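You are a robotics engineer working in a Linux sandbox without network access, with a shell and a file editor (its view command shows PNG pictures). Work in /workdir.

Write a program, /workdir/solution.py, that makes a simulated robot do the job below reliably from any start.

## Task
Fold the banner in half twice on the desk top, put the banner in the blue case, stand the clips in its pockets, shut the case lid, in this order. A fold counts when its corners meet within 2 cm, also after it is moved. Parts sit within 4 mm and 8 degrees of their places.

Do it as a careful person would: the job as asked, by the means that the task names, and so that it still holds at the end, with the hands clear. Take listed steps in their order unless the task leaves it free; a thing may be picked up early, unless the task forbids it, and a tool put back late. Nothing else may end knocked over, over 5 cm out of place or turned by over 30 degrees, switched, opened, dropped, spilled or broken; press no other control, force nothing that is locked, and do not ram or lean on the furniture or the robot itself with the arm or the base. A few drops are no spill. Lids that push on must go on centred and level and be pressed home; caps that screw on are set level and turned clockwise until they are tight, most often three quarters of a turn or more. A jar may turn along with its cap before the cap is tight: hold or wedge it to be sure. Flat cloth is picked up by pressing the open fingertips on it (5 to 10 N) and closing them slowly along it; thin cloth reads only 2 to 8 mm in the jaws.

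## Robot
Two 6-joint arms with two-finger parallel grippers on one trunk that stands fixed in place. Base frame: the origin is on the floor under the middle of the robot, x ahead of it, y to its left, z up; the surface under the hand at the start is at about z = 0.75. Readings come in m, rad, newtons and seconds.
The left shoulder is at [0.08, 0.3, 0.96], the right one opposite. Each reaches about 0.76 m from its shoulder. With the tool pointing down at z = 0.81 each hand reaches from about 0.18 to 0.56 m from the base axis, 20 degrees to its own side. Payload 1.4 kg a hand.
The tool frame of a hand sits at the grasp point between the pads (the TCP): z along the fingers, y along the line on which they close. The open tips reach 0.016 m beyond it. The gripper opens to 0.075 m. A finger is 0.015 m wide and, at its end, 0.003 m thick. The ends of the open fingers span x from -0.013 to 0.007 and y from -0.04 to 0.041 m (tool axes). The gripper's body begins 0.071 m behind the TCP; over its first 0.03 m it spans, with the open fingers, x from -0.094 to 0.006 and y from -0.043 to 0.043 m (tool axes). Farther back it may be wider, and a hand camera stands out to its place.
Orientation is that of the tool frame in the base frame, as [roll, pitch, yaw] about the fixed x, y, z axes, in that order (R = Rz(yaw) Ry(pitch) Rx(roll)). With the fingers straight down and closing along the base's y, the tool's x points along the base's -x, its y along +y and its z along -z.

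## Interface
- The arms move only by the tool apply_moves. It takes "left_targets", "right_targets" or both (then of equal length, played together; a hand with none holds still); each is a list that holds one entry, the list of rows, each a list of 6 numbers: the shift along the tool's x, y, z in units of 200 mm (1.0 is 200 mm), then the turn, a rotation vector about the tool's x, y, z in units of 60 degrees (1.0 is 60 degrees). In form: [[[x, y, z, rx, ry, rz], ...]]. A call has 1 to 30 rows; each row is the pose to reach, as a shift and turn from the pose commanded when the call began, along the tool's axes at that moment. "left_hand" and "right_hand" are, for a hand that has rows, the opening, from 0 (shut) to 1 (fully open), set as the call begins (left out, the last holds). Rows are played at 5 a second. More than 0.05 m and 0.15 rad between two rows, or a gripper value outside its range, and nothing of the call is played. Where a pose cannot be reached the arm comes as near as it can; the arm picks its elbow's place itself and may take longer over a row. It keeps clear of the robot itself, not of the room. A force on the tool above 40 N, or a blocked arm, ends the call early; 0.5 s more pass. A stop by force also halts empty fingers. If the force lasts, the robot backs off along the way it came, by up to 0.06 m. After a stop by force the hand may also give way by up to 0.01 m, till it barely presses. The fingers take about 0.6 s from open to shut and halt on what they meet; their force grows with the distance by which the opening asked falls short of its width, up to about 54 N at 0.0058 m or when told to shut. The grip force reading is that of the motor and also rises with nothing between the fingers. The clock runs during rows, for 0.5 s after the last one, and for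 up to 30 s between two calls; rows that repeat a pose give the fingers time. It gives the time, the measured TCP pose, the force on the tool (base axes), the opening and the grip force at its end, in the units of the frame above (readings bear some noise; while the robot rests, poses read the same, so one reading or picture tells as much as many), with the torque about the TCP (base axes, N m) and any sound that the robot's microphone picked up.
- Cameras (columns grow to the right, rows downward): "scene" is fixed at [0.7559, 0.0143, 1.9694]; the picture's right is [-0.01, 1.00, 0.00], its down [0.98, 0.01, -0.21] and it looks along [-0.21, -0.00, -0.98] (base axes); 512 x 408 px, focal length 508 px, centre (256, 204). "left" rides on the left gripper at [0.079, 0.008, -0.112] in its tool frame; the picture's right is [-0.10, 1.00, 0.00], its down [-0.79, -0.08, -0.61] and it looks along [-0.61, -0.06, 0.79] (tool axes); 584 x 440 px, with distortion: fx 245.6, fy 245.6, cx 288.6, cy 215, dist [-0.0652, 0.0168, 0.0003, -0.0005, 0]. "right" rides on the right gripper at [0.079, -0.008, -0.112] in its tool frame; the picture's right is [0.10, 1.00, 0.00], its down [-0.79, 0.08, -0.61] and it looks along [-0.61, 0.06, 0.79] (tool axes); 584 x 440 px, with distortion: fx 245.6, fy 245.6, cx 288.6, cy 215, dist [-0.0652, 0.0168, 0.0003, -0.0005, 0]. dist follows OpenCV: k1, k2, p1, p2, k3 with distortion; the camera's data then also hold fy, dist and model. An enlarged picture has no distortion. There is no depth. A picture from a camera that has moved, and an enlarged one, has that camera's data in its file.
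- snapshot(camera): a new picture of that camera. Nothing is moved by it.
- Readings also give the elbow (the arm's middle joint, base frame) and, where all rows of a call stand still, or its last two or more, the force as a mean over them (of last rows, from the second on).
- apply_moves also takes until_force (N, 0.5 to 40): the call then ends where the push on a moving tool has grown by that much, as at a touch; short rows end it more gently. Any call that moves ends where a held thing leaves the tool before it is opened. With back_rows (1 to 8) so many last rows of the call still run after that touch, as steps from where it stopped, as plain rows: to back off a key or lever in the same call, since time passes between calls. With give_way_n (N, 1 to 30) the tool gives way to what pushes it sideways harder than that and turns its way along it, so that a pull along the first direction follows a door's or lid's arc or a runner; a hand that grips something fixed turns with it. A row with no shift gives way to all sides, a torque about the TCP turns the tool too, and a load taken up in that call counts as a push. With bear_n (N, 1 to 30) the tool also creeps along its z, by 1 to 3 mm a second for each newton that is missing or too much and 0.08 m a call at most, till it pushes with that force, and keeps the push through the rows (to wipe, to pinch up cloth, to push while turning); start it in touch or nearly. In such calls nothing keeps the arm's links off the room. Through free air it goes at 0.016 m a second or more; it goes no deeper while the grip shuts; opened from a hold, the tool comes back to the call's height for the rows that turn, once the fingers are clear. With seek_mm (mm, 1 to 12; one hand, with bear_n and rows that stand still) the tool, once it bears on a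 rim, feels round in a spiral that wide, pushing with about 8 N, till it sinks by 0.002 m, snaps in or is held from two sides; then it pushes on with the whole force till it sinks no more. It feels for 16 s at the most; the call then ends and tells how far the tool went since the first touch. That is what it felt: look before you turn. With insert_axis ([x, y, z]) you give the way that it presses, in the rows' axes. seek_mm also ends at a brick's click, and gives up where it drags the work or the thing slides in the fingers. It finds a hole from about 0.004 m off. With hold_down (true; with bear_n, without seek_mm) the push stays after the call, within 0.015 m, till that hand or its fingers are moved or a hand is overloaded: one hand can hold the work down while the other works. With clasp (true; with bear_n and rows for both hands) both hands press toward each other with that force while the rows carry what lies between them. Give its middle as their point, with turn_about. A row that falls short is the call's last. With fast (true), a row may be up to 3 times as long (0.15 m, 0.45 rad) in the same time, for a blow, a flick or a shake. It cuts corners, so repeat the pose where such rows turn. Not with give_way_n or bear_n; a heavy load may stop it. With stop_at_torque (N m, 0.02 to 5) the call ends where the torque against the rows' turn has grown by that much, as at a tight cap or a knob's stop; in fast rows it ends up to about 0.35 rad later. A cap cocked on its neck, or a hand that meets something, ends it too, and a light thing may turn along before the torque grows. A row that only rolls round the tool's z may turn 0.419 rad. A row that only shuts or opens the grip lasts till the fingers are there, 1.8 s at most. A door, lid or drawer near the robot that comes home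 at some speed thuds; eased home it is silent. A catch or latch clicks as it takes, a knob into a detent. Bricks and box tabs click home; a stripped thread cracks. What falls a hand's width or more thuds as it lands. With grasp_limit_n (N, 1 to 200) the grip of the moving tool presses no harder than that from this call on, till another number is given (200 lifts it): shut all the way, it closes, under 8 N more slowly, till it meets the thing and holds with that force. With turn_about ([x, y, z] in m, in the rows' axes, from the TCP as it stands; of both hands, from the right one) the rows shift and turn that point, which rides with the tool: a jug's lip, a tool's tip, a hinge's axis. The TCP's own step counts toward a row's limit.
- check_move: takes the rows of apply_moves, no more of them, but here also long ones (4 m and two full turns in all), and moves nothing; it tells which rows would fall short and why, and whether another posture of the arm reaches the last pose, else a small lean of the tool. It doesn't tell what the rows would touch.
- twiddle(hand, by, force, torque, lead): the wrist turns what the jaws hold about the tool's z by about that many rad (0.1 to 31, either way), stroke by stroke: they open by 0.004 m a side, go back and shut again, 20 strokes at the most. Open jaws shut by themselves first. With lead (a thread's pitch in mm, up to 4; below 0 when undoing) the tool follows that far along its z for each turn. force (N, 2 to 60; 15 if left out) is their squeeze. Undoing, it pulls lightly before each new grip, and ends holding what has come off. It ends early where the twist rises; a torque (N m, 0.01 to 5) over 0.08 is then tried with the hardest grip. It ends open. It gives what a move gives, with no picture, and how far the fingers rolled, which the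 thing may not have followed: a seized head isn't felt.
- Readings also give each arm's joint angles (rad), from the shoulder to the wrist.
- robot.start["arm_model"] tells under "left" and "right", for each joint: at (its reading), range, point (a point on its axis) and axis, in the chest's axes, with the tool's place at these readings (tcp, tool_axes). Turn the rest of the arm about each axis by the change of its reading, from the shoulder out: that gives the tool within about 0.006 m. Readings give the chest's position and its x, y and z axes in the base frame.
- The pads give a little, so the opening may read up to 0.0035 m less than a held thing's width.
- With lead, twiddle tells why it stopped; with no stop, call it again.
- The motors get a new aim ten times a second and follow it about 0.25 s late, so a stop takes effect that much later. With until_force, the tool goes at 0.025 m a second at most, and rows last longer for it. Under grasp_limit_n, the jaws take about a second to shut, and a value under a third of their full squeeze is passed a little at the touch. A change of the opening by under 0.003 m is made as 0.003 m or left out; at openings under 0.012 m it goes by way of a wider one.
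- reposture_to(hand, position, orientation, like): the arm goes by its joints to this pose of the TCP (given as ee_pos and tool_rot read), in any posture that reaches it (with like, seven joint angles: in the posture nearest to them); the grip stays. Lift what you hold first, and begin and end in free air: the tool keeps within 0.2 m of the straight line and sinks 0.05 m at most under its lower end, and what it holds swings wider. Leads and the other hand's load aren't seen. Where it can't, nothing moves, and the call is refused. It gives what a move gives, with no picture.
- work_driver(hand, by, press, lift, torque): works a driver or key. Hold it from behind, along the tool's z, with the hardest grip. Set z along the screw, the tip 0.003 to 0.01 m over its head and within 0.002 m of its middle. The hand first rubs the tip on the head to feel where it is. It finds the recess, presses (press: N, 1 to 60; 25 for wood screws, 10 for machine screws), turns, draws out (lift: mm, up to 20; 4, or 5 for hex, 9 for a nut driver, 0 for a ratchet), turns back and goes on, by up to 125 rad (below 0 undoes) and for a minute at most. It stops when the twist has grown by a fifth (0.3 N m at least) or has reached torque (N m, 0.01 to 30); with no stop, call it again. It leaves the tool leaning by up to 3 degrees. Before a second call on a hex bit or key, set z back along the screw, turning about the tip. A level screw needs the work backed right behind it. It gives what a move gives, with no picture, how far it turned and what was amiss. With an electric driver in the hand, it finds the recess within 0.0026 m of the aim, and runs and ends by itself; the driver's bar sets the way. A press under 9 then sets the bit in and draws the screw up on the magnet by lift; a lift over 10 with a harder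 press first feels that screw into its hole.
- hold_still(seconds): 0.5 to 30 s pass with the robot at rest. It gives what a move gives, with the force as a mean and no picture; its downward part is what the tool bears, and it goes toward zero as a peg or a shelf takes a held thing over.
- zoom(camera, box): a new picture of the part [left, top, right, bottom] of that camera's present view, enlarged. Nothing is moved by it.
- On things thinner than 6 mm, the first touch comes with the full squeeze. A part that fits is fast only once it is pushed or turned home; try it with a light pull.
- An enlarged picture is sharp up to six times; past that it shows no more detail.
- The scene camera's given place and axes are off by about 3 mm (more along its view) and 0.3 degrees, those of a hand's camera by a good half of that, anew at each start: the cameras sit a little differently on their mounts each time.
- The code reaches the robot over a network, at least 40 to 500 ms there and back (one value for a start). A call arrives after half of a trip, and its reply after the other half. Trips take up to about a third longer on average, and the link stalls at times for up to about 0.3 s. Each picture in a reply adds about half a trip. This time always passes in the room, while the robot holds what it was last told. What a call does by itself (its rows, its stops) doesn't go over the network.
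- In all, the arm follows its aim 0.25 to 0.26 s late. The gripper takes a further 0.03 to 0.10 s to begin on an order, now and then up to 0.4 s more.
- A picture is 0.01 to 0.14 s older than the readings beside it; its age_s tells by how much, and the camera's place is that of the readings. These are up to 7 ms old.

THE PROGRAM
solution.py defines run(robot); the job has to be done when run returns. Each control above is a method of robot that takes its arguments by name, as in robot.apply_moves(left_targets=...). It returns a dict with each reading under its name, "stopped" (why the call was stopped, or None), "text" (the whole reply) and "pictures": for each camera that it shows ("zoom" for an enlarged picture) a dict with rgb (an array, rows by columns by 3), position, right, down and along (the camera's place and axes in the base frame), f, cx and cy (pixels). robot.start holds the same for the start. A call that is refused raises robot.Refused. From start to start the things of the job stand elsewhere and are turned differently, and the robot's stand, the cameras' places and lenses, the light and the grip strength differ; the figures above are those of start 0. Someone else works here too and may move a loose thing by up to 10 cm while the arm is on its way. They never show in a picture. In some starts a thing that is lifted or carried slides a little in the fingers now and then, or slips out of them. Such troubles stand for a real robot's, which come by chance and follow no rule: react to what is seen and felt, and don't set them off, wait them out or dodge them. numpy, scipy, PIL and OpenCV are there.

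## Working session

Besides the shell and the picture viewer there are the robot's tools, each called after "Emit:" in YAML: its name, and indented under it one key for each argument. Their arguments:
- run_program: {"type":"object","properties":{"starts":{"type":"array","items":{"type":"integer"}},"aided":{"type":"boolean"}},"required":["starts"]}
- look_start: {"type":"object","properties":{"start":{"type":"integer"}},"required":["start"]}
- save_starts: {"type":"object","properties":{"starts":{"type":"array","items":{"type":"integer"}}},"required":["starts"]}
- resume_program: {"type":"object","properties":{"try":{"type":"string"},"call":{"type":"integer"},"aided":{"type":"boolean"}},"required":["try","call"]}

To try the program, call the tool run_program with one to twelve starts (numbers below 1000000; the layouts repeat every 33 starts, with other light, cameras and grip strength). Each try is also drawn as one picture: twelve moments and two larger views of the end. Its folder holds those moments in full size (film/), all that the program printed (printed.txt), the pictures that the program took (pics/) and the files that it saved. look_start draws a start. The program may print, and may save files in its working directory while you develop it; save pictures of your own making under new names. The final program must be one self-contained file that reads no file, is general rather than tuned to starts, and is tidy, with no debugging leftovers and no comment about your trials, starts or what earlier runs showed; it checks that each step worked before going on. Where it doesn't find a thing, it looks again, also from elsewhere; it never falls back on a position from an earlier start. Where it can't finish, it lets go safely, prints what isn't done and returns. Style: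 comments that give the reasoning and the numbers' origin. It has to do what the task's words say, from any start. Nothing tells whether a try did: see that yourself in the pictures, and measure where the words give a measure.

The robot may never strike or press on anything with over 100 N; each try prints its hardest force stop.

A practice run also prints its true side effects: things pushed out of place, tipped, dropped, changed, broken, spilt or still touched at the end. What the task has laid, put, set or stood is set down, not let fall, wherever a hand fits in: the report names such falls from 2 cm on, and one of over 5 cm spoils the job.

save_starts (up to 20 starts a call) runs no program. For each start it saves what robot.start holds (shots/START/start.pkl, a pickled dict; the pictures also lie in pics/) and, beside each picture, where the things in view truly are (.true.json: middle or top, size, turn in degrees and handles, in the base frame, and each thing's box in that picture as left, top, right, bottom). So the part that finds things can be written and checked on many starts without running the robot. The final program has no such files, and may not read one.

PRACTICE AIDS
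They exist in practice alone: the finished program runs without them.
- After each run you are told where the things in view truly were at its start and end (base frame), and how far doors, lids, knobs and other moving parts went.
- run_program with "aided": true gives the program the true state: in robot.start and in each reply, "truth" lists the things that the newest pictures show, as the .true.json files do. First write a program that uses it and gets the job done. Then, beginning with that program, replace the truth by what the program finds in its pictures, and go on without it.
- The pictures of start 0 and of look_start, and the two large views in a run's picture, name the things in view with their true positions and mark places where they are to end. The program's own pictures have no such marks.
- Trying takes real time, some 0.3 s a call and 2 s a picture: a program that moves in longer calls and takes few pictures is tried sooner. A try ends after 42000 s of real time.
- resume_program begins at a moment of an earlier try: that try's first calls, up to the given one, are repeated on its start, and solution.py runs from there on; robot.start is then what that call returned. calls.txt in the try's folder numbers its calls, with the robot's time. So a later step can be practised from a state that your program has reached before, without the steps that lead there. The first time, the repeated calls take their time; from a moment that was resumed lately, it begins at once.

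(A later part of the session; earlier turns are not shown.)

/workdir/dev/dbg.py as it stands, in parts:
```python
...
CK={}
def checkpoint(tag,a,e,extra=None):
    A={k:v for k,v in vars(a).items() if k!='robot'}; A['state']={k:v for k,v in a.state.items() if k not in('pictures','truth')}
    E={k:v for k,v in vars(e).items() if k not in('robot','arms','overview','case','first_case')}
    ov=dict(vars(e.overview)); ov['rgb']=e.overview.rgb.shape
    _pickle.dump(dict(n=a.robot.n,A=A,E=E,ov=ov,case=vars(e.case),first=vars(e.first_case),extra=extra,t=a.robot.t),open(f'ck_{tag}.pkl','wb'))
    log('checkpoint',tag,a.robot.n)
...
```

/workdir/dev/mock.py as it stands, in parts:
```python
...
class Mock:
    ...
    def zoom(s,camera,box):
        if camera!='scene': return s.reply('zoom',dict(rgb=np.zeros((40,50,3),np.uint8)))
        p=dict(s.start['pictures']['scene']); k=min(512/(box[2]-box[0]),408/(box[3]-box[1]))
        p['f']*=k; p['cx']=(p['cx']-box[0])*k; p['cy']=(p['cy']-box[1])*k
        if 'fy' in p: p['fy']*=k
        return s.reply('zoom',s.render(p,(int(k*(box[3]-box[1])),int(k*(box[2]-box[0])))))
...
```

Emit:
run_program:
  starts: [76,93,79,82,70,66,68,86,88,90,81,73]
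  aided: true

```text
start 76: the program ran to its end; ended at 802 s after 463 calls; force stops 0; side effects: banner is still touched; picture: runs/051_start76/film.png
truly, at the start (base frame, m): banner middle [0.577, 0.201, 0.773], its own corners [[0.451, 0.269, 0.766], [0.519, 0.205, 0.751], [0.685, 0.155, 0.763], [0.591, 0.252, 0.796]], 22% lying open; desk top top [0.585, 0.06, 0.75], turned -90.0 degrees; banner case top [0.516, -0.265, 0.754], turned -90.0 degrees; orange banner clip middle [0.564, 0.467, 0.765], turned -133.0 degrees; orange banner clip middle [0.546, 0.291, 0.765], turned -87.0 degrees; orange banner clip middle [0.536, 0.391, 0.765], turned 101.0 degrees; orange banner clip middle [0.431, 0.424, 0.765], turned -120.0 degrees; case lid middle [0.651, -0.265, 0.924], turned to 105.0 degrees (shut 0.0, open 105.0); blue case middle [0.485, -0.265, 0.772], turned -90.0 degrees
truly, at the end (base frame, m): banner middle [0.444, 0.218, 0.753], its own corners [[0.381, 0.406, 0.751], [0.379, 0.401, 0.751], [0.395, 0.021, 0.751], [0.391, 0.039, 0.764]], 46% lying open; desk top top [0.585, 0.06, 0.75], turned -90.0 degrees; banner case top [0.516, -0.265, 0.754], turned -90.0 degrees; orange banner clip middle [0.563, 0.47, 0.765], turned -129.0 degrees; orange banner clip middle [0.485, 0.52, 0.765], turned 27.0 degrees; orange banner clip middle [0.422, 0.522, 0.765], turned -149.0 degrees; orange banner clip middle [0.353, 0.52, 0.765], turned -143.0 degrees; case lid middle [0.651, -0.265, 0.924], turned to 105.0 degrees (shut 0.0, open 105.0); blue case middle [0.485, -0.265, 0.772], turned -90.0 degrees
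truly, parts that move: case lid turns from 0 (shut) to 105 (open) degrees: 105 at the start, 105 to 105 on the way, 105 at the end; right cable flap turns from 0 (shut) to 100 (open) degrees: -0 at the start, -0 to -0 on the way, -0 at the end

start 93: the program ran to its end; ended at 802 s after 490 calls; force stops 0; side effects: banner clip3 is still touched; picture: runs/051_start93/film.png
truly, at the start (base frame, m): banner middle [0.563, 0.274, 0.77], its own corners [[0.438, 0.376, 0.759], [0.487, 0.284, 0.751], [0.655, 0.285, 0.751], [0.553, 0.265, 0.789]], 27% lying open; desk top top [0.535, 0.11, 0.75], turned -90.0 degrees; banner case top [0.466, -0.215, 0.754], turned -90.0 degrees; orange banner clip middle [0.49, 0.479, 0.765], turned 125.0 degrees; orange banner clip middle [0.493, 0.385, 0.765], turned 171.0 degrees; orange banner clip middle [0.493, 0.564, 0.765], turned 92.0 degrees; orange banner clip middle [0.571, 0.589, 0.765], turned -45.0 degrees; case lid middle [0.601, -0.215, 0.924], turned to 105.0 degrees (shut 0.0, open 105.0); blue case middle [0.435, -0.215, 0.772], turned -90.0 degrees; sheet of paper middle [0.42, 0.922, 0.75], its own corners [[0.533, 1.065, 0.75], [0.323, 1.076, 0.75], [0.307, 0.779, 0.75], [0.517, 0.768, 0.75]], 100% lying open
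truly, at the end (base frame, m): banner middle [0.461, -0.211, 0.757], its own corners [[0.397, -0.113, 0.759], [0.397, -0.112, 0.758], [0.394, -0.11, 0.757], [0.396, -0.113, 0.755]], 25% lying open; desk top top [0.535, 0.11, 0.75], turned -90.0 degrees; banner case top [0.466, -0.215, 0.754], turned -90.0 degrees; orange banner clip middle [0.338, -0.306, 0.769], turned 90.0 degrees; orange banner clip middle [0.338, -0.185, 0.769], turned -91.0 degrees; orange banner clip middle [0.338, -0.125, 0.769], turned -91.0 degrees; case lid middle [0.601, -0.215, 0.924], turned to 105.0 degrees (shut 0.0, open 105.0); blue case middle [0.435, -0.215, 0.772], turned -90.0 degrees
truly, parts that move: case lid turns from 0 (shut) to 105 (open) degrees: 105 at the start, 105 to 105 on the way, 105 at the end; right cable flap turns from 0 (shut) to 100 (open) degrees: -0 at the start, -0 to -0 on the way, -0 at the end

start 79: the program ran to its end; ended at 800 s after 539 calls; force stops 0; side effects: none; picture: runs/051_start79/film.png
truly, at the start (base frame, m): banner middle [0.577, 0.269, 0.772], its own corners [[0.463, 0.358, 0.768], [0.511, 0.295, 0.751], [0.641, 0.271, 0.751], [0.55, 0.27, 0.801]], 23% lying open; desk top top [0.535, 0.21, 0.75], turned -90.0 degrees; banner case top [0.466, -0.115, 0.754], turned -90.0 degrees; orange banner clip middle [0.415, 0.672, 0.765], turned 101.0 degrees; orange banner clip middle [0.465, 0.528, 0.765], turned 62.0 degrees; orange banner clip middle [0.305, 0.642, 0.765], turned 136.0 degrees; orange banner clip middle [0.424, 0.595, 0.765], turned -1.0 degrees; case lid middle [0.601, -0.115, 0.924], turned to 105.0 degrees (shut 0.0, open 105.0); blue case middle [0.435, -0.115, 0.772], turned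 -90.0 degrees
truly, at the end (base frame, m): banner middle [0.466, 0.338, 0.753], its own corners [[0.571, 0.142, 0.754], [0.342, 0.139, 0.764], [0.33, 0.549, 0.751], [0.544, 0.509, 0.767]], 81% lying open; desk top top [0.535, 0.21, 0.75], turned -90.0 degrees; banner case top [0.466, -0.116, 0.754], turned -90.0 degrees; orange banner clip middle [0.415, 0.672, 0.765], turned 101.0 degrees; orange banner clip middle [0.552, 0.666, 0.765], turned 38.0 degrees; orange banner clip middle [0.305, 0.642, 0.765], turned 136.0 degrees; orange banner clip middle [0.488, 0.664, 0.765], turned 41.0 degrees; case lid middle [0.601, -0.115, 0.924], turned to 105.0 degrees (shut 0.0, open 105.0); place card middle [0.35, -0.64, 0.751], turned -85.0 degrees
truly, parts that move: case lid turns from 0 (shut) to 105 (open) degrees: 105 at the start, 105 to 105 on the way, 105 at the end; right cable flap turns from 0 (shut) to 100 (open) degrees: -0 at the start, -0 to -0 on the way, -0 at the end

start 82: the program ran to its end; ended at 663 s after 444 calls; force stops 0; side effects: none; picture: runs/051_start82/film.png
truly, at the start (base frame, m): banner middle [0.549, -0.15, 0.768], its own corners [[0.43, -0.039, 0.76], [0.481, -0.119, 0.752], [0.619, -0.169, 0.751], [0.628, -0.154, 0.779]], 30% lying open; desk top top [0.535, -0.19, 0.75], turned -90.0 degrees; banner case top [0.466, -0.515, 0.754], turned -90.0 degrees; orange banner clip middle [0.374, 0.218, 0.765], turned 79.0 degrees; orange banner clip middle [0.294, 0.238, 0.765], turned 21.0 degrees; orange banner clip middle [0.278, 0.095, 0.765], turned -92.0 degrees; orange banner clip middle [0.437, 0.115, 0.765], turned 17.0 degrees; case lid middle [0.601, -0.515, 0.924], turned to 105.0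 degrees (shut 0.0, open 105.0); blue case middle [0.435, -0.515, 0.772], turned -90.0 degrees; sheet of paper middle [0.42, 0.622, 0.75], its own corners [[0.533, 0.765, 0.75], [0.323, 0.776, 0.75], [0.307, 0.479, 0.75], [0.517, 0.468, 0.75]], 100% lying open; sheet of paper middle [0.505, 0.653, 0.751], its own corners [[0.66, 0.559, 0.75], [0.646, 0.768, 0.75], [0.35, 0.747, 0.751], [0.364, 0.538, 0.751]], 100% lying open; wipes canister middle [0.795, 0.492, 0.963], turned 57.0 degrees
truly, at the end (base frame, m): banner middle [0.461, -0.512, 0.757], its own corners [[0.391, -0.415, 0.756], [0.393, -0.419, 0.757], [0.385, -0.425, 0.755], [0.385, -0.423, 0.755]], 26% lying open; desk top top [0.535, -0.19, 0.75], turned -90.0 degrees; banner case top [0.466, -0.515, 0.754], turned -90.0 degrees; orange banner clip middle [0.338, -0.484, 0.769], turned -90.0 degrees; orange banner clip middle [0.338, -0.424, 0.769], turned 90.0 degrees; orange banner clip middle [0.34, -0.544, 0.769], turned 90.0 degrees; orange banner clip middle [0.34, -0.604, 0.769], turned 90.0 degrees; case lid middle [0.601, -0.515, 0.924], turned to 105.0 degrees (shut 0.0, open 105.0); blue case middle [0.435, -0.515, 0.772], turned -90.0 degrees; sheet of paper middle [0.42, 0.622, 0.75], its own corners [[0.533, 0.765, 0.75], [0.323, 0.776, 0.75], [0.307, 0.479, 0.75], [0.517, 0.468, 0.75]], 100% lying open; sheet of paper middle [0.505, 0.653, 0.751], its own corners [[0.66, 0.559, 0.75], [0.646, 0.768, 0.75], [0.35, 0.747, 0.751], [0.364, 0.538, 0.751]], 100% lying open
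truly, parts that move: case lid turns from 0 (shut) to 105 (open) degrees: 105 at the start, 105 to 105 on the way, 105 at the end; right cable flap turns from 0 (shut) to 100 (open) degrees: -0 at the start, -0 to -0 on the way, -0 at the end
Stopped, as a clip is not to be seen. Not done: stand the clips in the pockets; shut the lid.

start 70: the program ran to its end; ended at 802 s after 539 calls; force stops 0; side effects: banner case lid is still touched; picture: runs/051_start70/film.png
truly, at the start (base frame, m): banner middle [0.518, 0.002, 0.77], its own corners [[0.384, 0.037, 0.776], [0.457, -0.007, 0.75], [0.636, -0.019, 0.751], [0.621, 0.103, 0.752]], 25% lying open; desk top top [0.585, -0.14, 0.75], turned -90.0 degrees; banner case top [0.516, -0.465, 0.754], turned -90.0 degrees; orange banner clip middle [0.538, 0.104, 0.765], turned 60.0 degrees; orange banner clip middle [0.405, 0.137, 0.765], turned 7.0 degrees; orange banner clip middle [0.371, 0.272, 0.765], turned 7.0 degrees; orange banner clip middle [0.447, 0.213, 0.765], turned -106.0 degrees; case lid middle [0.651, -0.465, 0.924], turned to 105.0 degrees (shut 0.0, open 105.0); blue case middle [0.485, -0.465, 0.772], turned -90.0 degrees; sheet of paper middle [0.47, 0.672, 0.75], its own corners [[0.583, 0.815, 0.75], [0.373, 0.826, 0.75], [0.357, 0.529, 0.75], [0.567, 0.518, 0.75]], 100% lying open; sheet of paper middle [0.555, 0.703, 0.751], its own corners [[0.71, 0.609, 0.75], [0.696, 0.818, 0.75], [0.4, 0.797, 0.751], [0.414, 0.588, 0.751]], 100% lying open
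truly, at the end (base frame, m): desk top top [0.585, -0.14, 0.75], turned -90.0 degrees; orange banner clip middle [0.389, -0.554, 0.769], turned -89.0 degrees; case lid middle [0.483, -0.465, 0.801], turned to 2.0 degrees (shut 0.0, open 105.0); blue case middle [0.485, -0.465, 0.772], turned -90.0 degrees; sheet of paper middle [0.47, 0.672, 0.75], its own corners [[0.583, 0.815, 0.75], [0.373, 0.826, 0.75], [0.357, 0.529, 0.75], [0.567, 0.518, 0.75]], 100% lying open
truly, parts that move: case lid turns from 0 (shut) to 105 (open) degrees: 105 at the start, 2 to 105 on the way, 2 at the end; right cable flap turns from 0 (shut) to 100 (open) degrees: -0 at the start, -0 to -0 on the way, -0 at the end

start 66: the program ran to its end; ended at 803 s after 578 calls; force stops 0; side effects: banner is still touched; picture: runs/051_start66/film.png
truly, at the start (base frame, m): banner middle [0.558, 0.104, 0.769], its own corners [[0.41, 0.13, 0.774], [0.492, 0.093, 0.751], [0.665, 0.091, 0.751], [0.648, 0.201, 0.751]], 28% lying open; desk top top [0.535, 0.01, 0.75], turned -90.0 degrees; banner case top [0.466, -0.315, 0.754], turned -90.0 degrees; orange banner clip middle [0.506, 0.49, 0.765], turned -175.0 degrees; orange banner clip middle [0.563, 0.251, 0.765], turned 34.0 degrees; orange banner clip middle [0.606, 0.327, 0.765], turned -106.0 degrees; orange banner clip middle [0.433, 0.323, 0.765], turned -97.0 degrees; case lid middle [0.601, -0.315, 0.924], turned to 105.0 degrees (shut 0.0, open 105.0); blue case middle [0.435, -0.315, 0.772], turned -90.0 degrees
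truly, at the end (base frame, m): banner middle [0.436, 0.315, 0.794], its own corners [[0.335, 0.302, 0.753], [0.338, 0.3, 0.753], [0.348, 0.306, 0.751], [0.339, 0.304, 0.752]], 17% lying open; desk top top [0.535, 0.01, 0.75], turned -90.0 degrees; banner case top [0.466, -0.315, 0.754], turned -90.0 degrees; orange banner clip middle [0.506, 0.49, 0.765], turned -175.0 degrees; orange banner clip middle [0.574, 0.476, 0.765], turned 18.0 degrees; orange banner clip middle [0.377, 0.467, 0.765], turned -152.0 degrees; orange banner clip middle [0.306, 0.466, 0.765], turned -146.0 degrees; case lid middle [0.601, -0.315, 0.924], turned to 105.0 degrees (shut 0.0, open 105.0); right cable flap middle [0.842, 0.251, 0.752], turned to -0.0 degrees (shut 0.0, open 100.0)
truly, parts that move: case lid turns from 0 (shut) to 105 (open) degrees: 105 at the start, 105 to 105 on the way, 105 at the end; right cable flap turns from 0 (shut) to 100 (open) degrees: -0 at the start, -0 to -0 on the way, -0 at the end

start 68: the program ran to its end; ended at 801 s after 547 calls; force stops 0; side effects: banner case lid is still touched; picture: runs/051_start68/film.png
truly, at the start (base frame, m): banner middle [0.403, 0.177, 0.772], its own corners [[0.264, 0.204, 0.766], [0.35, 0.17, 0.751], [0.477, 0.211, 0.751], [0.357, 0.166, 0.805]], 22% lying open; desk top top [0.485, 0.06, 0.75], turned -90.0 degrees; banner case top [0.416, -0.265, 0.754], turned -90.0 degrees; orange banner clip middle [0.333, 0.458, 0.765], turned 155.0 degrees; orange banner clip middle [0.248, 0.49, 0.765], turned 132.0 degrees; orange banner clip middle [0.393, 0.419, 0.765], turned -73.0 degrees; orange banner clip middle [0.65, 0.471, 0.765], turned 80.0 degrees; case lid middle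 [0.551, -0.265, 0.924], turned to 105.0 degrees (shut 0.0, open 105.0); blue case middle [0.385, -0.265, 0.772], turned -90.0 degrees; sheet of paper middle [0.37, 0.872, 0.75], its own corners [[0.483, 1.015, 0.75], [0.273, 1.026, 0.75], [0.257, 0.729, 0.75], [0.467, 0.718, 0.75]], 100% lying open; sheet of paper middle [0.455, 0.903, 0.751], its own corners [[0.61, 0.809, 0.75], [0.596, 1.018, 0.75], [0.3, 0.997, 0.751], [0.314, 0.788, 0.751]], 100% lying open
truly, at the end (base frame, m): banner middle [0.407, -0.259, 0.757], its own corners [[0.335, -0.166, 0.757], [0.339, -0.167, 0.763], [0.334, -0.164, 0.755], [0.335, -0.165, 0.756]], 26% lying open; desk top top [0.485, 0.06, 0.75], turned -90.0 degrees; banner case top [0.416, -0.265, 0.754], turned -90.0 degrees; orange banner clip middle [0.289, -0.296, 0.769], turned 89.0 degrees; orange banner clip middle [0.289, -0.354, 0.769], turned -90.0 degrees; orange banner clip middle [0.289, -0.236, 0.769], turned 89.0 degrees; orange banner clip middle [0.289, -0.174, 0.769], turned 89.0 degrees; case lid middle [0.388, -0.265, 0.831], turned to 15.0 degrees (shut 0.0, open 105.0); blue case middle [0.386, -0.265, 0.772], turned -90.0 degrees
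truly, parts that move: case lid turns from 0 (shut) to 105 (open) degrees: 105 at the start, 15 to 105 on the way, 15 at the end; right cable flap turns from 0 (shut) to 100 (open) degrees: -0 at the start, -0 to -0 on the way, -0 at the end

start 86: the program ran to its end; ended at 801 s after 526 calls; force stops 0; side effects: banner is still touched; picture: runs/051_start86/film.png
truly, at the start (base frame, m): banner middle [0.461, 0.183, 0.771], its own corners [[0.351, 0.272, 0.754], [0.389, 0.2, 0.752], [0.55, 0.16, 0.751], [0.448, 0.22, 0.81]], 23% lying open; desk top top [0.535, 0.11, 0.75], turned -90.0 degrees; banner case top [0.466, -0.215, 0.754], turned -90.0 degrees; orange banner clip middle [0.3, 0.326, 0.765], turned 21.0 degrees; orange banner clip middle [0.523, 0.462, 0.765], turned -13.0 degrees; orange banner clip middle [0.525, 0.529, 0.765], turned 118.0 degrees; orange banner clip middle [0.346, 0.585, 0.765], turned -177.0 degrees; case lid middle [0.601, -0.215, 0.924], turned to 105.0 degrees (shut 0.0, open 105.0); blue case middle [0.435, -0.215, 0.772], turned -90.0 degrees; sheet of paper middle [0.42, 0.922, 0.75], its own corners [[0.533, 1.065, 0.75], [0.323, 1.076, 0.75], [0.307, 0.779, 0.75], [0.517, 0.768, 0.75]], 100% lying open
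truly, at the end (base frame, m): banner middle [0.266, 0.243, 0.977], its own corners [[0.242, 0.057, 1.094], [0.238, 0.06, 0.833], [0.276, 0.454, 0.867], [0.258, 0.411, 1.103]], 22% lying open; desk top top [0.535, 0.11, 0.75], turned -90.0 degrees; banner case top [0.466, -0.215, 0.754], turned -90.0 degrees; orange banner clip middle [0.419, 0.58, 0.765], turned 38.0 degrees; orange banner clip middle [0.581, 0.574, 0.765], turned 27.0 degrees; orange banner clip middle [0.525, 0.529, 0.765], turned 118.0 degrees; orange banner clip middle [0.346, 0.585, 0.765], turned -177.0 degrees; case lid middle [0.601, -0.215, 0.924], turned to 105.0 degrees (shut 0.0, open 105.0)
truly, parts that move: case lid turns from 0 (shut) to 105 (open) degrees: 105 at the start, 105 to 105 on the way, 105 at the end; right cable flap turns from 0 (shut) to 100 (open) degrees: -0 at the start, -0 to -0 on the way, -0 at the end; canister flap turns from 0 (shut) to 130 (open) degrees: -0 at the start, -0 to -0 on the way, -0 at the end

start 88: the program ran to its end; ended at 806 s after 457 calls; force stops 0; side effects: none; picture: runs/051_start88/film.png
truly, at the start (base frame, m): banner middle [0.576, 0.241, 0.776], its own corners [[0.449, 0.252, 0.764], [0.527, 0.222, 0.751], [0.679, 0.235, 0.751], [0.529, 0.251, 0.796]], 20% lying open; desk top top [0.585, 0.11, 0.75], turned -90.0 degrees; banner case top [0.516, -0.215, 0.754], turned -90.0 degrees; orange banner clip middle [0.548, 0.368, 0.765], turned -28.0 degrees; orange banner clip middle [0.51, 0.431, 0.765], turned 24.0 degrees; orange banner clip middle [0.391, 0.423, 0.765], turned 112.0 degrees; orange banner clip middle [0.683, 0.386, 0.765], turned 155.0 degrees; case lid middle [0.651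, -0.215, 0.924], turned to 105.0 degrees (shut 0.0, open 105.0); blue case middle [0.485, -0.215, 0.772], turned -90.0 degrees; sheet of paper middle [0.47, 0.922, 0.75], its own corners [[0.583, 1.065, 0.75], [0.373, 1.076, 0.75], [0.357, 0.779, 0.75], [0.567, 0.768, 0.75]], 100% lying open
truly, at the end (base frame, m): banner middle [0.505, -0.21, 0.756], its own corners [[0.432, -0.117, 0.757], [0.437, -0.121, 0.758], [0.425, -0.117, 0.755], [0.431, -0.117, 0.756]], 26% lying open; desk top top [0.585, 0.11, 0.75], turned -90.0 degrees; banner case top [0.516, -0.215, 0.754], turned -90.0 degrees; orange banner clip middle [0.388, -0.185, 0.769], turned 89.0 degrees; orange banner clip middle [0.388, -0.246, 0.769], turned 90.0 degrees; orange banner clip middle [0.388, -0.306, 0.769], turned -90.0 degrees; orange banner clip middle [0.388, -0.125, 0.769], turned -90.0 degrees; case lid middle [0.651, -0.215, 0.924], turned to 105.0 degrees (shut 0.0, open 105.0); blue case middle [0.485, -0.215, 0.772], turned -90.0 degrees
truly, parts that move: case lid turns from 0 (shut) to 105 (open) degrees: 105 at the start, 105 to 105 on the way, 105 at the end; right cable flap turns from 0 (shut) to 100 (open) degrees: -0 at the start, -0 to -0 on the way, -0 at the end

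start 90: the program ran to its end; ended at 801 s after 457 calls; force stops 0; side effects: banner is still touched; picture: runs/051_start90/film.png
truly, at the start (base frame, m): banner middle [0.439, 0.193, 0.768], its own corners [[0.354, 0.311, 0.776], [0.39, 0.231, 0.752], [0.498, 0.137, 0.751], [0.498, 0.192, 0.751]], 26% lying open; desk top top [0.485, 0.16, 0.75], turned -90.0 degrees; banner case top [0.416, -0.165, 0.754], turned -90.0 degrees; orange banner clip middle [0.589, 0.512, 0.765], turned 33.0 degrees; orange banner clip middle [0.233, 0.399, 0.765], turned -40.0 degrees; orange banner clip middle [0.422, 0.415, 0.765], turned -89.0 degrees; orange banner clip middle [0.348, 0.501, 0.765], turned 169.0 degrees; case lid middle [0.551, -0.165, 0.924], turned to 105.0 degrees (shut 0.0, open 105.0); blue case middle [0.385, -0.165, 0.772], turned -90.0 degrees; place card middle [0.3, -0.69, 0.751], turned -85.0 degrees; right cable flap middle [0.792, 0.401, 0.752], turned to -0.0 degrees (shut 0.0, open 100.0)
truly, at the end (base frame, m): banner middle [0.399, 0.317, 0.752], its own corners [[0.277, 0.519, 0.751], [0.468, 0.527, 0.752], [0.457, 0.119, 0.757], [0.299, 0.107, 0.755]], 78% lying open; desk top top [0.485, 0.16, 0.75], turned -90.0 degrees; banner case top [0.416, -0.165, 0.754], turned -90.0 degrees; orange banner clip middle [0.452, 0.626, 0.765], turned 40.0 degrees; orange banner clip middle [0.248, 0.621, 0.765], turned 59.0 degrees; orange banner clip middle [0.387, 0.626, 0.765], turned -135.0 degrees; orange banner clip middle [0.316, 0.622, 0.765], turned -129.0 degrees; case lid middle [0.551, -0.165, 0.924], turned to 105.0 degrees (shut 0.0, open 105.0); blue case middle [0.385, -0.165, 0.772], turned -90.0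 degrees
truly, parts that move: case lid turns from 0 (shut) to 105 (open) degrees: 105 at the start, 105 to 105 on the way, 105 at the end; right cable flap turns from 0 (shut) to 100 (open) degrees: -0 at the start, -0 to -0 on the way, -0 at the end

start 81: the program ran to its end; ended at 800 s after 533 calls; force stops 0; side effects: banner case lid is still touched; banner is still touched; picture: runs/051_start81/film.png
truly, at the start (base frame, m): banner middle [0.528, 0.272, 0.769], its own corners [[0.409, 0.361, 0.765], [0.458, 0.282, 0.752], [0.611, 0.252, 0.751], [0.631, 0.302, 0.751]], 26% lying open; desk top top [0.535, 0.16, 0.75], turned -90.0 degrees; banner case top [0.466, -0.165, 0.754], turned -90.0 degrees; orange banner clip middle [0.519, 0.491, 0.765], turned -46.0 degrees; orange banner clip middle [0.35, 0.499, 0.765], turned 120.0 degrees; orange banner clip middle [0.652, 0.567, 0.765], turned -68.0 degrees; orange banner clip middle [0.354, 0.616, 0.765], turned 48.0 degrees; case lid middle [0.601, -0.165, 0.924], turned to 105.0 degrees (shut 0.0, open 105.0); blue case middle [0.435, -0.165, 0.772], turned -90.0 degrees; place card middle [0.35, -0.69, 0.751], turned -85.0 degrees; sheet of paper middle [0.42, 0.972, 0.75], its own corners [[0.533, 1.115, 0.75], [0.323, 1.126, 0.75], [0.307, 0.829, 0.75], [0.517, 0.818, 0.75]], 100% lying open
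truly, at the end (base frame, m): banner middle [0.469, 0.226, 0.752], its own corners [[0.36, 0.006, 0.751], [0.545, 0.049, 0.763], [0.531, 0.443, 0.751], [0.315, 0.406, 0.761]], 85% lying open; desk top top [0.535, 0.16, 0.75], turned -90.0 degrees; orange banner clip middle [0.495, 0.622, 0.765], turned 37.0 degrees; orange banner clip middle [0.419, 0.616, 0.765], turned 42.0 degrees; orange banner clip middle [0.652, 0.567, 0.765], turned -68.0 degrees; orange banner clip middle [0.354, 0.616, 0.765], turned 48.0 degrees; case lid middle [0.601, -0.165, 0.924], turned to 105.0 degrees (shut 0.0, open 105.0); blue case middle [0.435, -0.165, 0.772], turned -90.0 degrees; right cable flap middle [0.842, 0.401, 0.752], turned to -0.0 degrees (shut 0.0, open 100.0); table sign middle [0.939, 0.63, 0.804], turned 113.0 degrees
truly, parts that move: case lid turns from 0 (shut) to 105 (open) degrees: 105 at the start, 105 to 105 on the way, 105 at the end; right cable flap turns from 0 (shut) to 100 (open) degrees: -0 at the start, -0 to -0 on the way, -0 at the end

start 73: the program ran to its end; ended at 804 s after 431 calls; force stops 0; side effects: banner is still touched; picture: runs/051_start73/film.png
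truly, at the start (base frame, m): banner middle [0.59, 0.12, 0.768], its own corners [[0.455, 0.172, 0.764], [0.521, 0.113, 0.752], [0.703, 0.124, 0.751], [0.7, 0.203, 0.751]], 29% lying open; desk top top [0.535, 0.01, 0.75], turned -90.0 degrees; banner case top [0.466, -0.315, 0.754], turned -90.0 degrees; orange banner clip middle [0.304, 0.394, 0.765], turned 3.0 degrees; orange banner clip middle [0.606, 0.417, 0.765], turned -67.0 degrees; orange banner clip middle [0.298, 0.315, 0.765], turned -77.0 degrees; orange banner clip middle [0.426, 0.386, 0.765], turned 152.0 degrees; case lid middle [0.601, -0.315, 0.924], turned to 105.0 degrees (shut 0.0, open 105.0); blue case middle [0.435, -0.315, 0.772], turned -90.0 degrees
truly, at the end (base frame, m): banner middle [0.214, 0.133, 0.972], its own corners [[0.206, -0.08, 1.089], [0.171, -0.033, 0.808], [0.221, 0.359, 0.905], [0.185, 0.287, 1.037]], 24% lying open; desk top top [0.535, 0.01, 0.75], turned -90.0 degrees; banner case top [0.466, -0.315, 0.754], turned -90.0 degrees; orange banner clip middle [0.309, 0.462, 0.765], turned 34.0 degrees; orange banner clip middle [0.606, 0.417, 0.765], turned -67.0 degrees; orange banner clip middle [0.379, 0.467, 0.765], turned 28.0 degrees; orange banner clip middle [0.45, 0.466, 0.765], turned -156.0 degrees; case lid middle [0.601, -0.315, 0.924], turned to 105.0 degrees (shut 0.0, open 105.0)
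truly, parts that move: case lid turns from 0 (shut) to 105 (open) degrees: 105 at the start, 105 to 105 on the way, 105 at the end; right cable flap turns from 0 (shut) to 100 (open) degrees: -0 at the start, -0 to -0 on the way, -0 at the end
```

```bash
cd /workdir; for s in 76 93 79 82 70 66 68 86 88 90 81 73; do echo "== $s"; grep -E "FOLD[123] |STOWED|UNFOLD|FLATTENED|RIDGE|keel rid|DRAW|Traceback|CASE MOVED|checkpoint (stowed|clips)|ROUND" runs/051_start$s/log.txt | sed -E 's/^\[([0-9]+)\.[0-9]\|[0-9]+\] */\1 /; s/ top-bottom.*//; s/keel (rid.).*seen/\1/; s/ \[\[.*//; s/ROUND //; s/checkpoint //; s/STOWED.*//; s/ true//' | tr '\n' ';' ; echo; done
```

```text
== 76
83 DRAW HEAP [545,289] 88;130 diagonal False;375 turn True;430 turn False;483 turn True;582 FOLD1 15 True;606 rid0 [32,16];634 rid1 [42,34];682 FOLD1 15 True;682 FLATTENED [411,421] 1;703 rid0 [36,16];730 RIDGE 1 not held;745 FOLD1 18 False;745 FLATTENED [410,424] 3;766 rid0 [58,22];792 RIDGE 1 not held;
== 93
72 diagonal False;235 turn True;284 turn False;330 turn True;422 FOLD1 6 True;447 rid0 [36,20];472 rid1 [39,37];564 FOLD2 149 11;591 ;591 FOLD3 5 True;591 stowed 370;
== 79
63 diagonal False;218 diagonal True;276 diagonal False;393 turn True;479 FOLD1 8 True;499 rid0 [28,18];521 rid1 [35,41];602 FOLD2 150 17;626 ;626 FOLD3 10 False;653 diagonal False;
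== 82
71 diagonal False;184 turn True;271 FOLD1 6 True;293 rid0 [30,23];318 rid1 [31,36];409 FOLD2 153 12;436 ;436 FOLD3 12 True;436 stowed 305;
== 70
90 diagonal False;121 diagonal True;325 turn True;416 FOLD1 11 True;438 rid0 [33,21];464 rid1 [40,36];547 FOLD2 148 12;573 ;573 FOLD3 10 True;573 stowed 387;768 clips 513;
== 66
84 diagonal False;241 turn False;288 turn False;331 turn False;378 diagonal False;485 turn True;570 FOLD1 4 True;591 rid0 [39,10];616 rid1 [40,36];700 FOLD1 3 True;700 FLATTENED [410,419] 0;721 rid0 [37,18];744 rid1 [42,32];
== 68
47 diagonal False;160 turn True;204 turn False;248 turn True;336 FOLD1 8 True;358 rid0 [37,14];382 rid1 [46,24];397 FOLD1 10 True;397 FLATTENED [413,425] 3;418 rid0 [40,13];442 rid1 [48,31];530 FOLD2 148 12;554 ;554 FOLD3 10 True;554 stowed 383;779 clips 532;
== 86
66 diagonal False;237 turn True;286 turn False;329 turn True;373 turn False;461 FOLD1 11 True;488 rid0 [33,11];512 rid1 [38,22];526 FOLD1 25 False;526 FLATTENED [413,425] 4;546 rid0 [39,15];571 RIDGE 1 not held;585 FOLD1 30 False;585 FLATTENED [410,432] 8;605 rid0 [39,13];625 RIDGE 1 not held;638 FOLD1 33 False;638 FLATTENED [410,429] 9;638 UNFOLD True;659 diagonal True;
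== 88
122 diagonal False;270 turn True;376 FOLD1 7 True;402 rid0 [34,18];433 rid1 [40,37];534 FOLD2 150 10;562 ;562 FOLD3 13 True;562 stowed 328;799 clips 454;
== 90
116 diagonal False;249 turn True;360 FOLD1 38 False;360 UNFOLD True;457 FOLD1 not laid;457 UNFOLD False;457 turn False;512 turn True;602 FOLD1 not laid;602 UNFOLD False;602 turn True;700 FOLD1 not laid;700 UNFOLD False;700 turn True;736 turn True;784 turn True;
== 81
64 diagonal False;96 diagonal True;138 diagonal False;307 turn False;354 turn True;440 FOLD1 18 True;469 rid0 [42,21];489 rid1 [52,37];568 FOLD2 178 107;572 UNFOLD False;572 diagonal True;759 turn False;
== 73
102 diagonal False;307 diagonal True;603 diagonal False;
```

```bash
cd /workdir; cat dev/p.sh; dev/p.sh 051 82 590 700 200; sed -n 149,170p src/40_eyes.py; cat src/35_clipview.py | sed -n 50,89p
```

```text
#!/bin/bash
# p.sh RUN start from to [width]
awk -F'[][|]' -v a=$3 -v b=$4 '$2>=a && $2<=b' /workdir/runs/$1_start$2/log.txt | grep -v -E "clips \[|checkpoint|\] case " | sed 's/|[0-9]*\]/]/; s/np.float64//g' | cut -c1-${5:-190}
[591.6]   seated 0.09 [-1.1  1.8] -2 0.64
[591.6]   seated 0.03 [-1.4  2. ] -2 0.65
[591.6]   seated -0.03 [0.2 2.2] -1 0.67
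[591.6] clips at case [0.09, 0.03, -0.03] []
[595.0] sight l [-2,3] -4 foot -4 1.0
[597.9] pick l [495,279] yaw -4 tilt 0.0 twist 0.0 off [-3,0,-1]
[599.3] gap 0.0244
[605.3] put l [311,33] off [-4,3,-1] [-0.2, -0.2, 7.4]
[614.6] sight r [-7,8] 58 foot 2 0.99
[617.3] pick r [304,41] yaw 58 tilt 0 twist 3.1 off [1,-2,1]
[618.8] gap 0.0242
[624.9]   case from hand [-2,1,-2] [-0.  -0.6  0.1] 0.9
[624.9]   seat [-5.2  0.6 34. ] [ 0.6 -2.8  0.1] 0.98 off [-1,-3,46]
[624.9]     true [-1,-1,47] 90.0 1 ([0.435, -0.515], -90.0) F [-0.6, 0.7, 1.0]
[628.4]   case from hand [-2,1,-3] [ 0.6 -0.3 -0.3] 0.95
[628.4]   seat [-4.9  0.9 33.2] [ 0.4 -2.7 -0.5] 0.96 off [-6,-3,22]
[628.4]     true [-2,0,23] 90.0 12 ([0.435, -0.515], -90.0) F [-0.3, -0.1, 2.3]
[638.5]   in [-1,-3,-1] [1.8, -2.3, 3.9]
[641.0]   case from hand [0,1,-5] [-0.1 -0.9  0.5] 0.85
[641.0]     true [1,1,0] 90.0 0 ([0.435, -0.515], -90.0) F [0.9, 0.2, -2.3]
[641.0]   seated -0.09 [ 1.  -0.3] 1 0.83
[643.3]   seated 0.09 [-1.1  1.9] -2 0.66
[643.3]   seated 0.03 [-1.4  1.9] -1 0.63
[643.3]   seated -0.03 [0.1 2.4] -1 0.64
[643.3] clips at case [0.09, 0.03, -0.03] []
    def clips(self, camera=None):
        """The clips on the desk to the left of the case."""
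        low, high = self.first_case.place + [-0.2, 0.14], self.first_case.place + [0.42, 0.95]
        camera = camera or self.desk(low, high)
        clips = [clip for place, mask in orange_patches(camera) if ((low < place) & (place < high)).all() for clip in fit_clips(camera, mask)]
        log('clips', [(mm(c.place), round(np.degrees(c.yaw)), round(c.match, 2)) for c in clips])
        return [clip for clip in clips if clip.match > 0.25]

    def clips_at_case(self):
        """The pockets in which a clip is seated, and the other clips in the case and before it."""
        case = self.case
        camera = self.desk(*np.sort(case.point([[-0.18, -0.16, 0], [0.1, 0.16, 0]])[:, :2], 0))
        filled, astray = [], []
        for place, mask in orange_patches(camera):
            y = case.local(at(place, 0))[1]
            pocket = min(POCKET_YS, key=lambda pocket: abs(pocket - y))
            if norm(place - case.point([POCKET_X, pocket, 0])[:2]) < 0.02 and seated_in(camera, at(case.place, 0), yawed(case.yaw), pocket):
                filled.append(pocket)
            elif abs(y) < 0.14:
                astray.append(fit_clip(camera, mask, CASE_FLOOR))
        log('clips at case', filled, [(mm(self.case.local(at(c.place, 0))[:2] - [POCKET_X, 0]), round(np.degrees(c.yaw)), round(c.match, 2)) for c in astray])
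        return filled, astray
                                      orangeness(camera.rgb), (max(3, size / 6), max(3, size / 12), 3), camera.hidden)
        return Clip(*numbers, match)

    place, size = place_of(camera, mask), np.sqrt(mask.sum())
    yaw = max(np.arange(0, np.pi, np.pi / 12), key=overlap)
    clip = fitted(yaw)
    return clip if clip.match > CLEAR else max([clip] + [fitted(yaw + k * np.pi / 4) for k in (1, 2, 3)], key=lambda clip: clip.match)


def fit_clips(camera, mask, *foot):
    """The clip that shows as this patch, or the two or three that stand so close that they run together in it."""
    spots = np.argwhere(mask)
    off = spots - spots.mean(0)
    order = np.argsort(off @ np.linalg.svd(off, full_matrices=False)[2][0])
    clips = []
    for count in (1, 2, 3):
        for part in np.array_split(spots[order], count):
            piece = np.zeros_like(mask)
            piece[tuple(part.T)] = True
            clips.append(fit_clip(camera, piece, *foot))
        if max(clip.match for clip in clips) > CLEAR:
            break
    clips.sort(key=lambda clip: -clip.match)
    return [clip for rank, clip in enumerate(clips) if (rank == 0 or clip.match > 0.5)
            and all(norm(clip.place - better.place) > 2 * CLIP_HALF[1] for better in clips[:rank] if better.match > 0.5)]


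def seated_in(camera, origin, axes, pocket):
    """Whether a picture shows a clip seated in this pocket of the case at that origin and with those axes.

    One that sits on the frame or leans would show 4 mm or more off the middle, or with another outline.
    """
    screen = CASE_BODY.placed(origin, axes).as_screen()

    def build(off):
        return CLIP.placed(origin + axes @ [POCKET_X + off[0], pocket + off[1], CASE_FLOOR], axes @ yawed(np.pi / 2 + off[2])) + screen, camera

    off, _, match = fit_edges(build, np.zeros(3), [0.002, 0.002, 0.05], orangeness(camera.rgb), (7, 4, 3), camera.hidden)
    log('  seated', pocket, (off[:2] * 1000).round(1), round(np.degrees(off[2])), round(match, 2))
    return np.abs(off[:2]).max() < 0.0035 and abs(off[2]) < 0.12 and match > 0.4
```

```bash
cd /workdir; dev/p.sh 051 79 595 655 220; echo; dev/p.sh 051 90 300 720 200 | grep -v "checkpoint\|TRUE\|case \["
```

```text
[599.6]    opened 17 [[0,-35,6],[6,-34,2],[7,-40,2],[16,-38,1]]
[602.5]    FOLD2 150 17 [[4,-39,9],[10,-36,2],[12,-42,2],[19,-37,1]]
[606.6]    risen 9 [-1,0,-4]
[611.2]    shut [1,1,-3] 0.0026 light [0.0046] again [0.0035]
[619.3]    inside 10 [[-41,86,11],[-39,82,7],[-42,85,5],[-35,80,5]]
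[626.2] sheet [464,-13] -1.33 w 148 d [191,213,211,210,210] ext [216,149] corners [('8', 93), ('0', 92)] A 0.03
[626.2] STOWED x [-42,125] y [-114,112] rim [125,124]
[626.2] FOLD3 true 10 False [[-2,-72,11],[3,-71,7],[0,-74,5],[5,-68,5]]
[626.2]   ban stowed [[393,-28,11],[395,-33,7],[392,-30,5],[399,-34,5]] 0.25 49 [7,5,8,10]
[639.0] pinch r [465,-84] ang 180 yaw 0 tilt 0.3 askew 90  press 2,1,6 shut -0,-8,6 up -1,1,21 gap 0.002
[653.6] sheet [372,139] -0.35 w 148 d [161,158,152,138,73] ext [184,178] corners [('8', 94), ('26', 83)] A 0.021
[653.6] ROUND diagonal False

[301.6] TIGHT ROUTE right 0.008 0.002
[308.7] sheet [291,348] -0.05 w 419 d [257,256,257,257,257] ext [260,417] corners [('6', 88), ('8', 89)] A 0.105
[308.7] plan ([('[449,545]', 87, 0), ('[431,137]', 89, 0.6)], '[320,318]') 6.6
[337.1] pleat l [449,545] yaw 87 tilt 0.0 [60,36]  press 1,-1,2 shut 5,-2,1 risen -2,-1,2 nipped -2,-1,2 gap 0.0019 
[337.1] pleat r [431,137] yaw 89 tilt 0.6 [60,36]  press -3,-13,7 shut -3,-16,6 risen -0,-2,1 nipped 0,-1,1 gap 0.0019 
[344.0]    still [[23,197,-132],[4,203,-133],[-5,-193,-158],[26,-212,-124]] span 373
[350.7]    down [[-120,195,-13],[-125,204,-13],[-142,-204,-10],[-107,-218,-11]] span 374
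[360.2] sheet [315,316] -0.05 w 419 d [145,143,149,154,160] ext [162,422] corners [('5', 90), ('10', 92)] A 0.061
[360.2] FOLD1 true 38 False top-bottom l,r ['[-4,10,0]', '[-36,13,3]'] [[6,198,1],[1,207,1],[2,-200,6],[38,-213,3]]
[360.2] sheet [315,316] -0.05 w 419 d [145,143,149,154,160] ext [162,422] corners [('5', 90), ('11', 92)] A 0.061
[360.2] UNFOLD True
[380.7] pleat l [366,513] yaw 86 tilt 0.0 [60,36]  press -0,1,2 shut -18,1,1 risen -0,-0,-0 nipped -1,-1,1 gap 0.0022 
[380.7] pleat r [348,112] yaw 83 tilt 0.3 [60,36]  press -2,0,5 shut -21,-19,5 risen 0,1,1 nipped 0,1,1 gap 0.0019 
[386.1] taut 368
[386.1]    taut ['[24,3,39,45]', '[46,40,5,23]']
[386.1] lane [265,318] 0.0 cost 2.6
[389.9] TEXT 228 right hand out of reach, approached as far as the arm can: row 5 (row 5: the arm can't take that pose from this posture; short by 0.008 m and 0.0 rad)
[396.3]    shaken [[2,3,-25],[0,4,-3],[-2,-37,-7],[-5,-36,-25]] [224,409,181,398]
[404.8] TEXT 233 left hand out of reach, approached as far as the arm can: row 1 (row 1: the arm can't take that pose from this posture; short by 0.006 m and 0.0 rad)
[417.4] sheet [298,371] -0.09 w 413 d [249,242,241,240,239] ext [254,415] corners [('6', 90), ('0', 97)] A 0.099
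[417.4] plan ([('[465,557]', 84, 0), ('[428,149]', 85, 0.6)], '[320,318]') 6.6
[445.1] pleat l [465,557] yaw 84 tilt 0.0 [60,36]  press -0,-2,2 shut 4,-2,2 risen 0,-1,2 nipped 0,-1,3 gap 0.0 
[445.1] pleat r [428,149] yaw 85 tilt 0.6 [60,36]  press -6,-14,7 shut -7,-18,7 risen 1,2,-2 nipped 1,1,-1 gap 0.0015 
[450.8] pleat l [465,557] yaw 84 tilt 0.0 [60,36]  risen 1,-0,-1 nipped 0,-1,-1 gap 0.0 
[457.3] FOLD1 not laid
[457.3] sheet [310,374] -0.08 w 407 d [237,238,241,237,227] ext [247,421] corners [('4', 91), ('0', 96)] A 0.094
[457.3] UNFOLD False
[457.3] sheet [310,373] -0.08 w 407 d [237,238,241,237,227] ext [247,421] corners [('4', 92), ('0', 95)] A 0.094
[457.3] ROUND turn False
[479.9] pleat l [369,568] yaw 78 tilt 0.0 [60,36]  press -1,-0,2 shut -6,0,2 risen 0,1,1 nipped 2,3,3 gap 0.0019 
[479.9] pleat r [336,169] yaw 88 tilt 0.5 [60,36]  press 4,10,7 shut -0,16,6 risen 2,0,1 nipped 1,1,3 gap 0.0019 
[485.9] taut 372
[485.9]    taut ['[3,24,46,38]', '[40,45,23,4]']
[485.9] lane [265,318] 0.0 cost 4.6
[494.4]    shaken [[1,3,-3],[3,2,-26],[1,-39,-25],[-2,-37,-6]] [223,408,198,397]
[512.8] sheet [285,310] 0.05 w 415 d [256,244,238,237,230] ext [260,417] corners [('1', 91), ('3', 91)] A 0.099
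[512.8] ROUND turn True
[532.6] pleat l [317,519] yaw 93 tilt 0.0 [60,36]  press -3,-1,0 shut -3,-2,0 risen -1,1,0 nipped 0,2,1 gap 0.0019 
[532.6] pleat r [338,105] yaw 93 tilt 0.1 [60,36]  press -0,1,3 shut 3,-2,3 risen -1,0,-1 nipped -1,-0,3 gap 0.0019 
[537.9] taut 389
[537.9]    taut ['[24,2,40,46]', '[47,41,3,24]']
[537.9] lane [265,318] 0.0 cost 2.7
[544.6]    shaken [[3,3,-26],[0,2,-4],[-1,-39,-5],[2,-38,-27]] [222,412,222,409]
[561.2] sheet [280,320] 0.05 w 417 d [261,259,257,254,252] ext [267,422] corners [('6', 88), ('0', 95)] A 0.104
[561.2] plan ([('[418,524]', 90, 0), ('[439,118]', 79, 0.45)], '[350,228]') 5.0
[589.3] pleat l [418,524] yaw 90 tilt 0.0 [60,36]  press -1,1,1 shut -5,1,1 risen 0,0,0 nipped -0,-1,-0 gap 0.0 
[589.3] pleat r [439,118] yaw 79 tilt 0.5 [60,36]  press -2,-9,5 shut -3,-15,5 risen 5,9,-8 nipped 5,9,-8 gap 0.0022 
[596.7] pleat l [418,524] yaw 90 tilt 0.0 [60,36]  risen -0,1,-1 nipped -1,1,-1 gap 0.0 
[602.8] FOLD1 not laid
[602.8] sheet [291,315] 0.1 w 409 d [259,261,255,244,228] ext [269,431] corners [('6', 89), ('1', 96)] A 0.099
[602.8] UNFOLD False
[602.8] sheet [291,315] 0.1 w 409 d [260,261,255,244,228] ext [269,431] corners [('6', 89), ('0', 96)] A 0.099
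[602.8] ROUND turn True
[625.3] pleat l [312,519] yaw 91 tilt 0.0 [60,36]  press -1,-2,1 shut -7,-4,0 risen -0,-1,-0 nipped 1,0,0 gap 0.0019 
[625.3] pleat r [354,116] yaw 96 tilt 0.3 [60,36]  press -2,-0,4 shut 0,-7,4 risen 0,2,-2 nipped 1,2,-4 gap 0.0019 
[630.6] taut 377
[630.6]    taut ['[3,24,46,39]', '[41,46,23,4]']
[630.6] lane [265,318] 0.0 cost 3.1
[638.4]    shaken [[0,3,-3],[2,2,-26],[2,-39,-25],[-2,-39,-5]] [227,409,199,417]
[655.9] sheet [283,304] 0.05 w 417 d [259,249,240,238,237] ext [264,417] corners [('2', 91), ('4', 91)] A 0.101
[655.9] plan ([('[421,516]', 93, 0), ('[442,106]', 82, 0.45)], '[350,228]') 5.0
[686.5] pleat l [421,516] yaw 93 tilt 0.0 [60,36]  press -1,0,1 shut -5,-0,1 risen 2,1,1 nipped 3,3,2 gap 0.0019 
[686.5] pleat r [442,106] yaw 82 tilt 0.5 [60,36]  press -1,-11,5 shut -1,-15,5 risen 1,2,-4 nipped 2,1,-4 gap 0.0 
[694.1] pleat r [442,106] yaw 82 tilt 0.5 [60,36]  risen -4,-2,5 nipped -3,-2,6 gap 0.0 
[700.0] FOLD1 not laid
[700.0] sheet [302,309] 0.04 w 410 d [228,233,232,236,234] ext [238,420] corners [('2', 93), ('2', 95)] A 0.095
[700.0] UNFOLD False
[700.0] sheet [301,309] 0.04 w 410 d [228,233,232,236,234] ext [239,420] corners [('2', 93), ('3', 95)] A 0.095
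[700.0] ROUND turn True
```

```bash
cd /workdir; cat dev/shots.py dev/f1.py; ls runs/051_start90/close* | tr '\n' ' ' | sed 's#runs/051_start90/##g'; ls runs/051_start82/pics | tail -12
```

```text
import sys,glob,cv2,numpy as np
R,cols,W=sys.argv[1],int(sys.argv[2]),int(sys.argv[3])
fs=[f for r in R.split(',') for f in sorted(glob.glob(f'/workdir/runs/{r}/'+(sys.argv[4] if len(sys.argv)>4 else 'shot*.jpg')))]
ims=[]
for f in fs:
    i=cv2.imread(f); k=W/max(i.shape[:2]); i=cv2.resize(i,None,fx=k,fy=k,interpolation=cv2.INTER_AREA); o=np.zeros((W,W,3),np.uint8); o[:len(i),:i.shape[1]]=i[:W,:W]
    if '*' in R or ',' in R: cv2.putText(o,f.split('/')[-2][4:],(3,W-5),0,.45,(0,255,255),1)
    ims.append(o)
ims+=[ims[0]*0]*(-len(ims)%cols)
cv2.imwrite('/workdir/v/a.png',np.vstack([np.hstack(ims[k:k+cols]) for k in range(0,len(ims),cols)])); print(len(fs))
# f1.py RUN start:time ... the zoomed scene picture taken at that time, with rectified crop
import sys,glob,os,cv2,numpy as np
R=sys.argv[1]; cols=int(sys.argv[2]); W=int(sys.argv[3]); ims=[]
for spec in sys.argv[4:]:
    s,t=spec.split(':'); d=f'/workdir/runs/{R}_start{s}'
    calls=[l.split() for l in open(d+'/calls.txt') if l[0].isdigit()]
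    shots=[float(c[1]) for c in calls if c[3] in('snapshot','zoom')]
    fs=sorted([f for f in glob.glob(d+'/pics/*.png') if not os.path.basename(f).startswith('000')],key=lambda f:int(os.path.basename(f).split('_')[0]))
    c=[(abs(u-float(t)),-k,f) for k,(f,u) in enumerate(zip(fs,shots)) if 'zoom' in f]
    near=[x for x in c if x[0]<min(c)[0]+2.5]
    import json
    f=max(near,key=lambda x:json.load(open(x[2][:-4]+'.json'))['f'])[2]
    i=np.clip(cv2.imread(f)*1.3,0,255).astype(np.uint8); k=W/max(i.shape[:2]); i=cv2.resize(i,None,fx=k,fy=k,interpolation=cv2.INTER_AREA)
    o=np.zeros((W*8//10,W,3),np.uint8); o[:min(len(o),len(i)),:i.shape[1]]=i[:len(o),:W]; cv2.putText(o,spec,(3,16),0,.55,(0,255,255),2); ims.append(o)
ims+=[ims[0]*0]*(-len(ims)%cols)
cv2.imwrite('/workdir/v/a.png',np.vstack([np.hstack(ims[k:k+cols]) for k in range(0,len(ims),cols)]))
close_0333.5_l_risen.jpg close_0333.5_r_risen.jpg close_0377.3_l_risen.jpg close_0377.3_r_risen.jpg close_0442.4_l_risen.jpg close_0442.4_r_risen.jpg close_0448.5_l_risen.jpg close_0585.7_l_risen.jpg close_0585.7_r_risen.jpg close_0594.1_l_risen.jpg close_0679.7_l_risen.jpg close_0679.7_r_risen.jpg close_0691.7_r_risen.jpg 475_zoom.json
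475_zoom.png
476_zoom.json
476_zoom.png
478_left.json
478_left.png
481_left.json
481_left.png
484_right.json
484_right.png
487_right.json
487_right.png
```

```bash
cd /workdir; python3 dev/shots.py 051_start90 5 300 'close*'; cp v/a.png v/b.png; python3 - <<'E'
import cv2,numpy as np,glob
fs=sorted(glob.glob('/workdir/runs/051_start82/pics/*zoom.png'))[-4:]
print(fs)
ims=[cv2.resize(cv2.imread(f),(400,330)) for f in fs]
cv2.imwrite('/workdir/v/a.png',np.hstack(ims))
E
```

```text
13
['/workdir/runs/051_start82/pics/443_zoom.png', '/workdir/runs/051_start82/pics/474_zoom.png', '/workdir/runs/051_start82/pics/475_zoom.png', '/workdir/runs/051_start82/pics/476_zoom.png']
```

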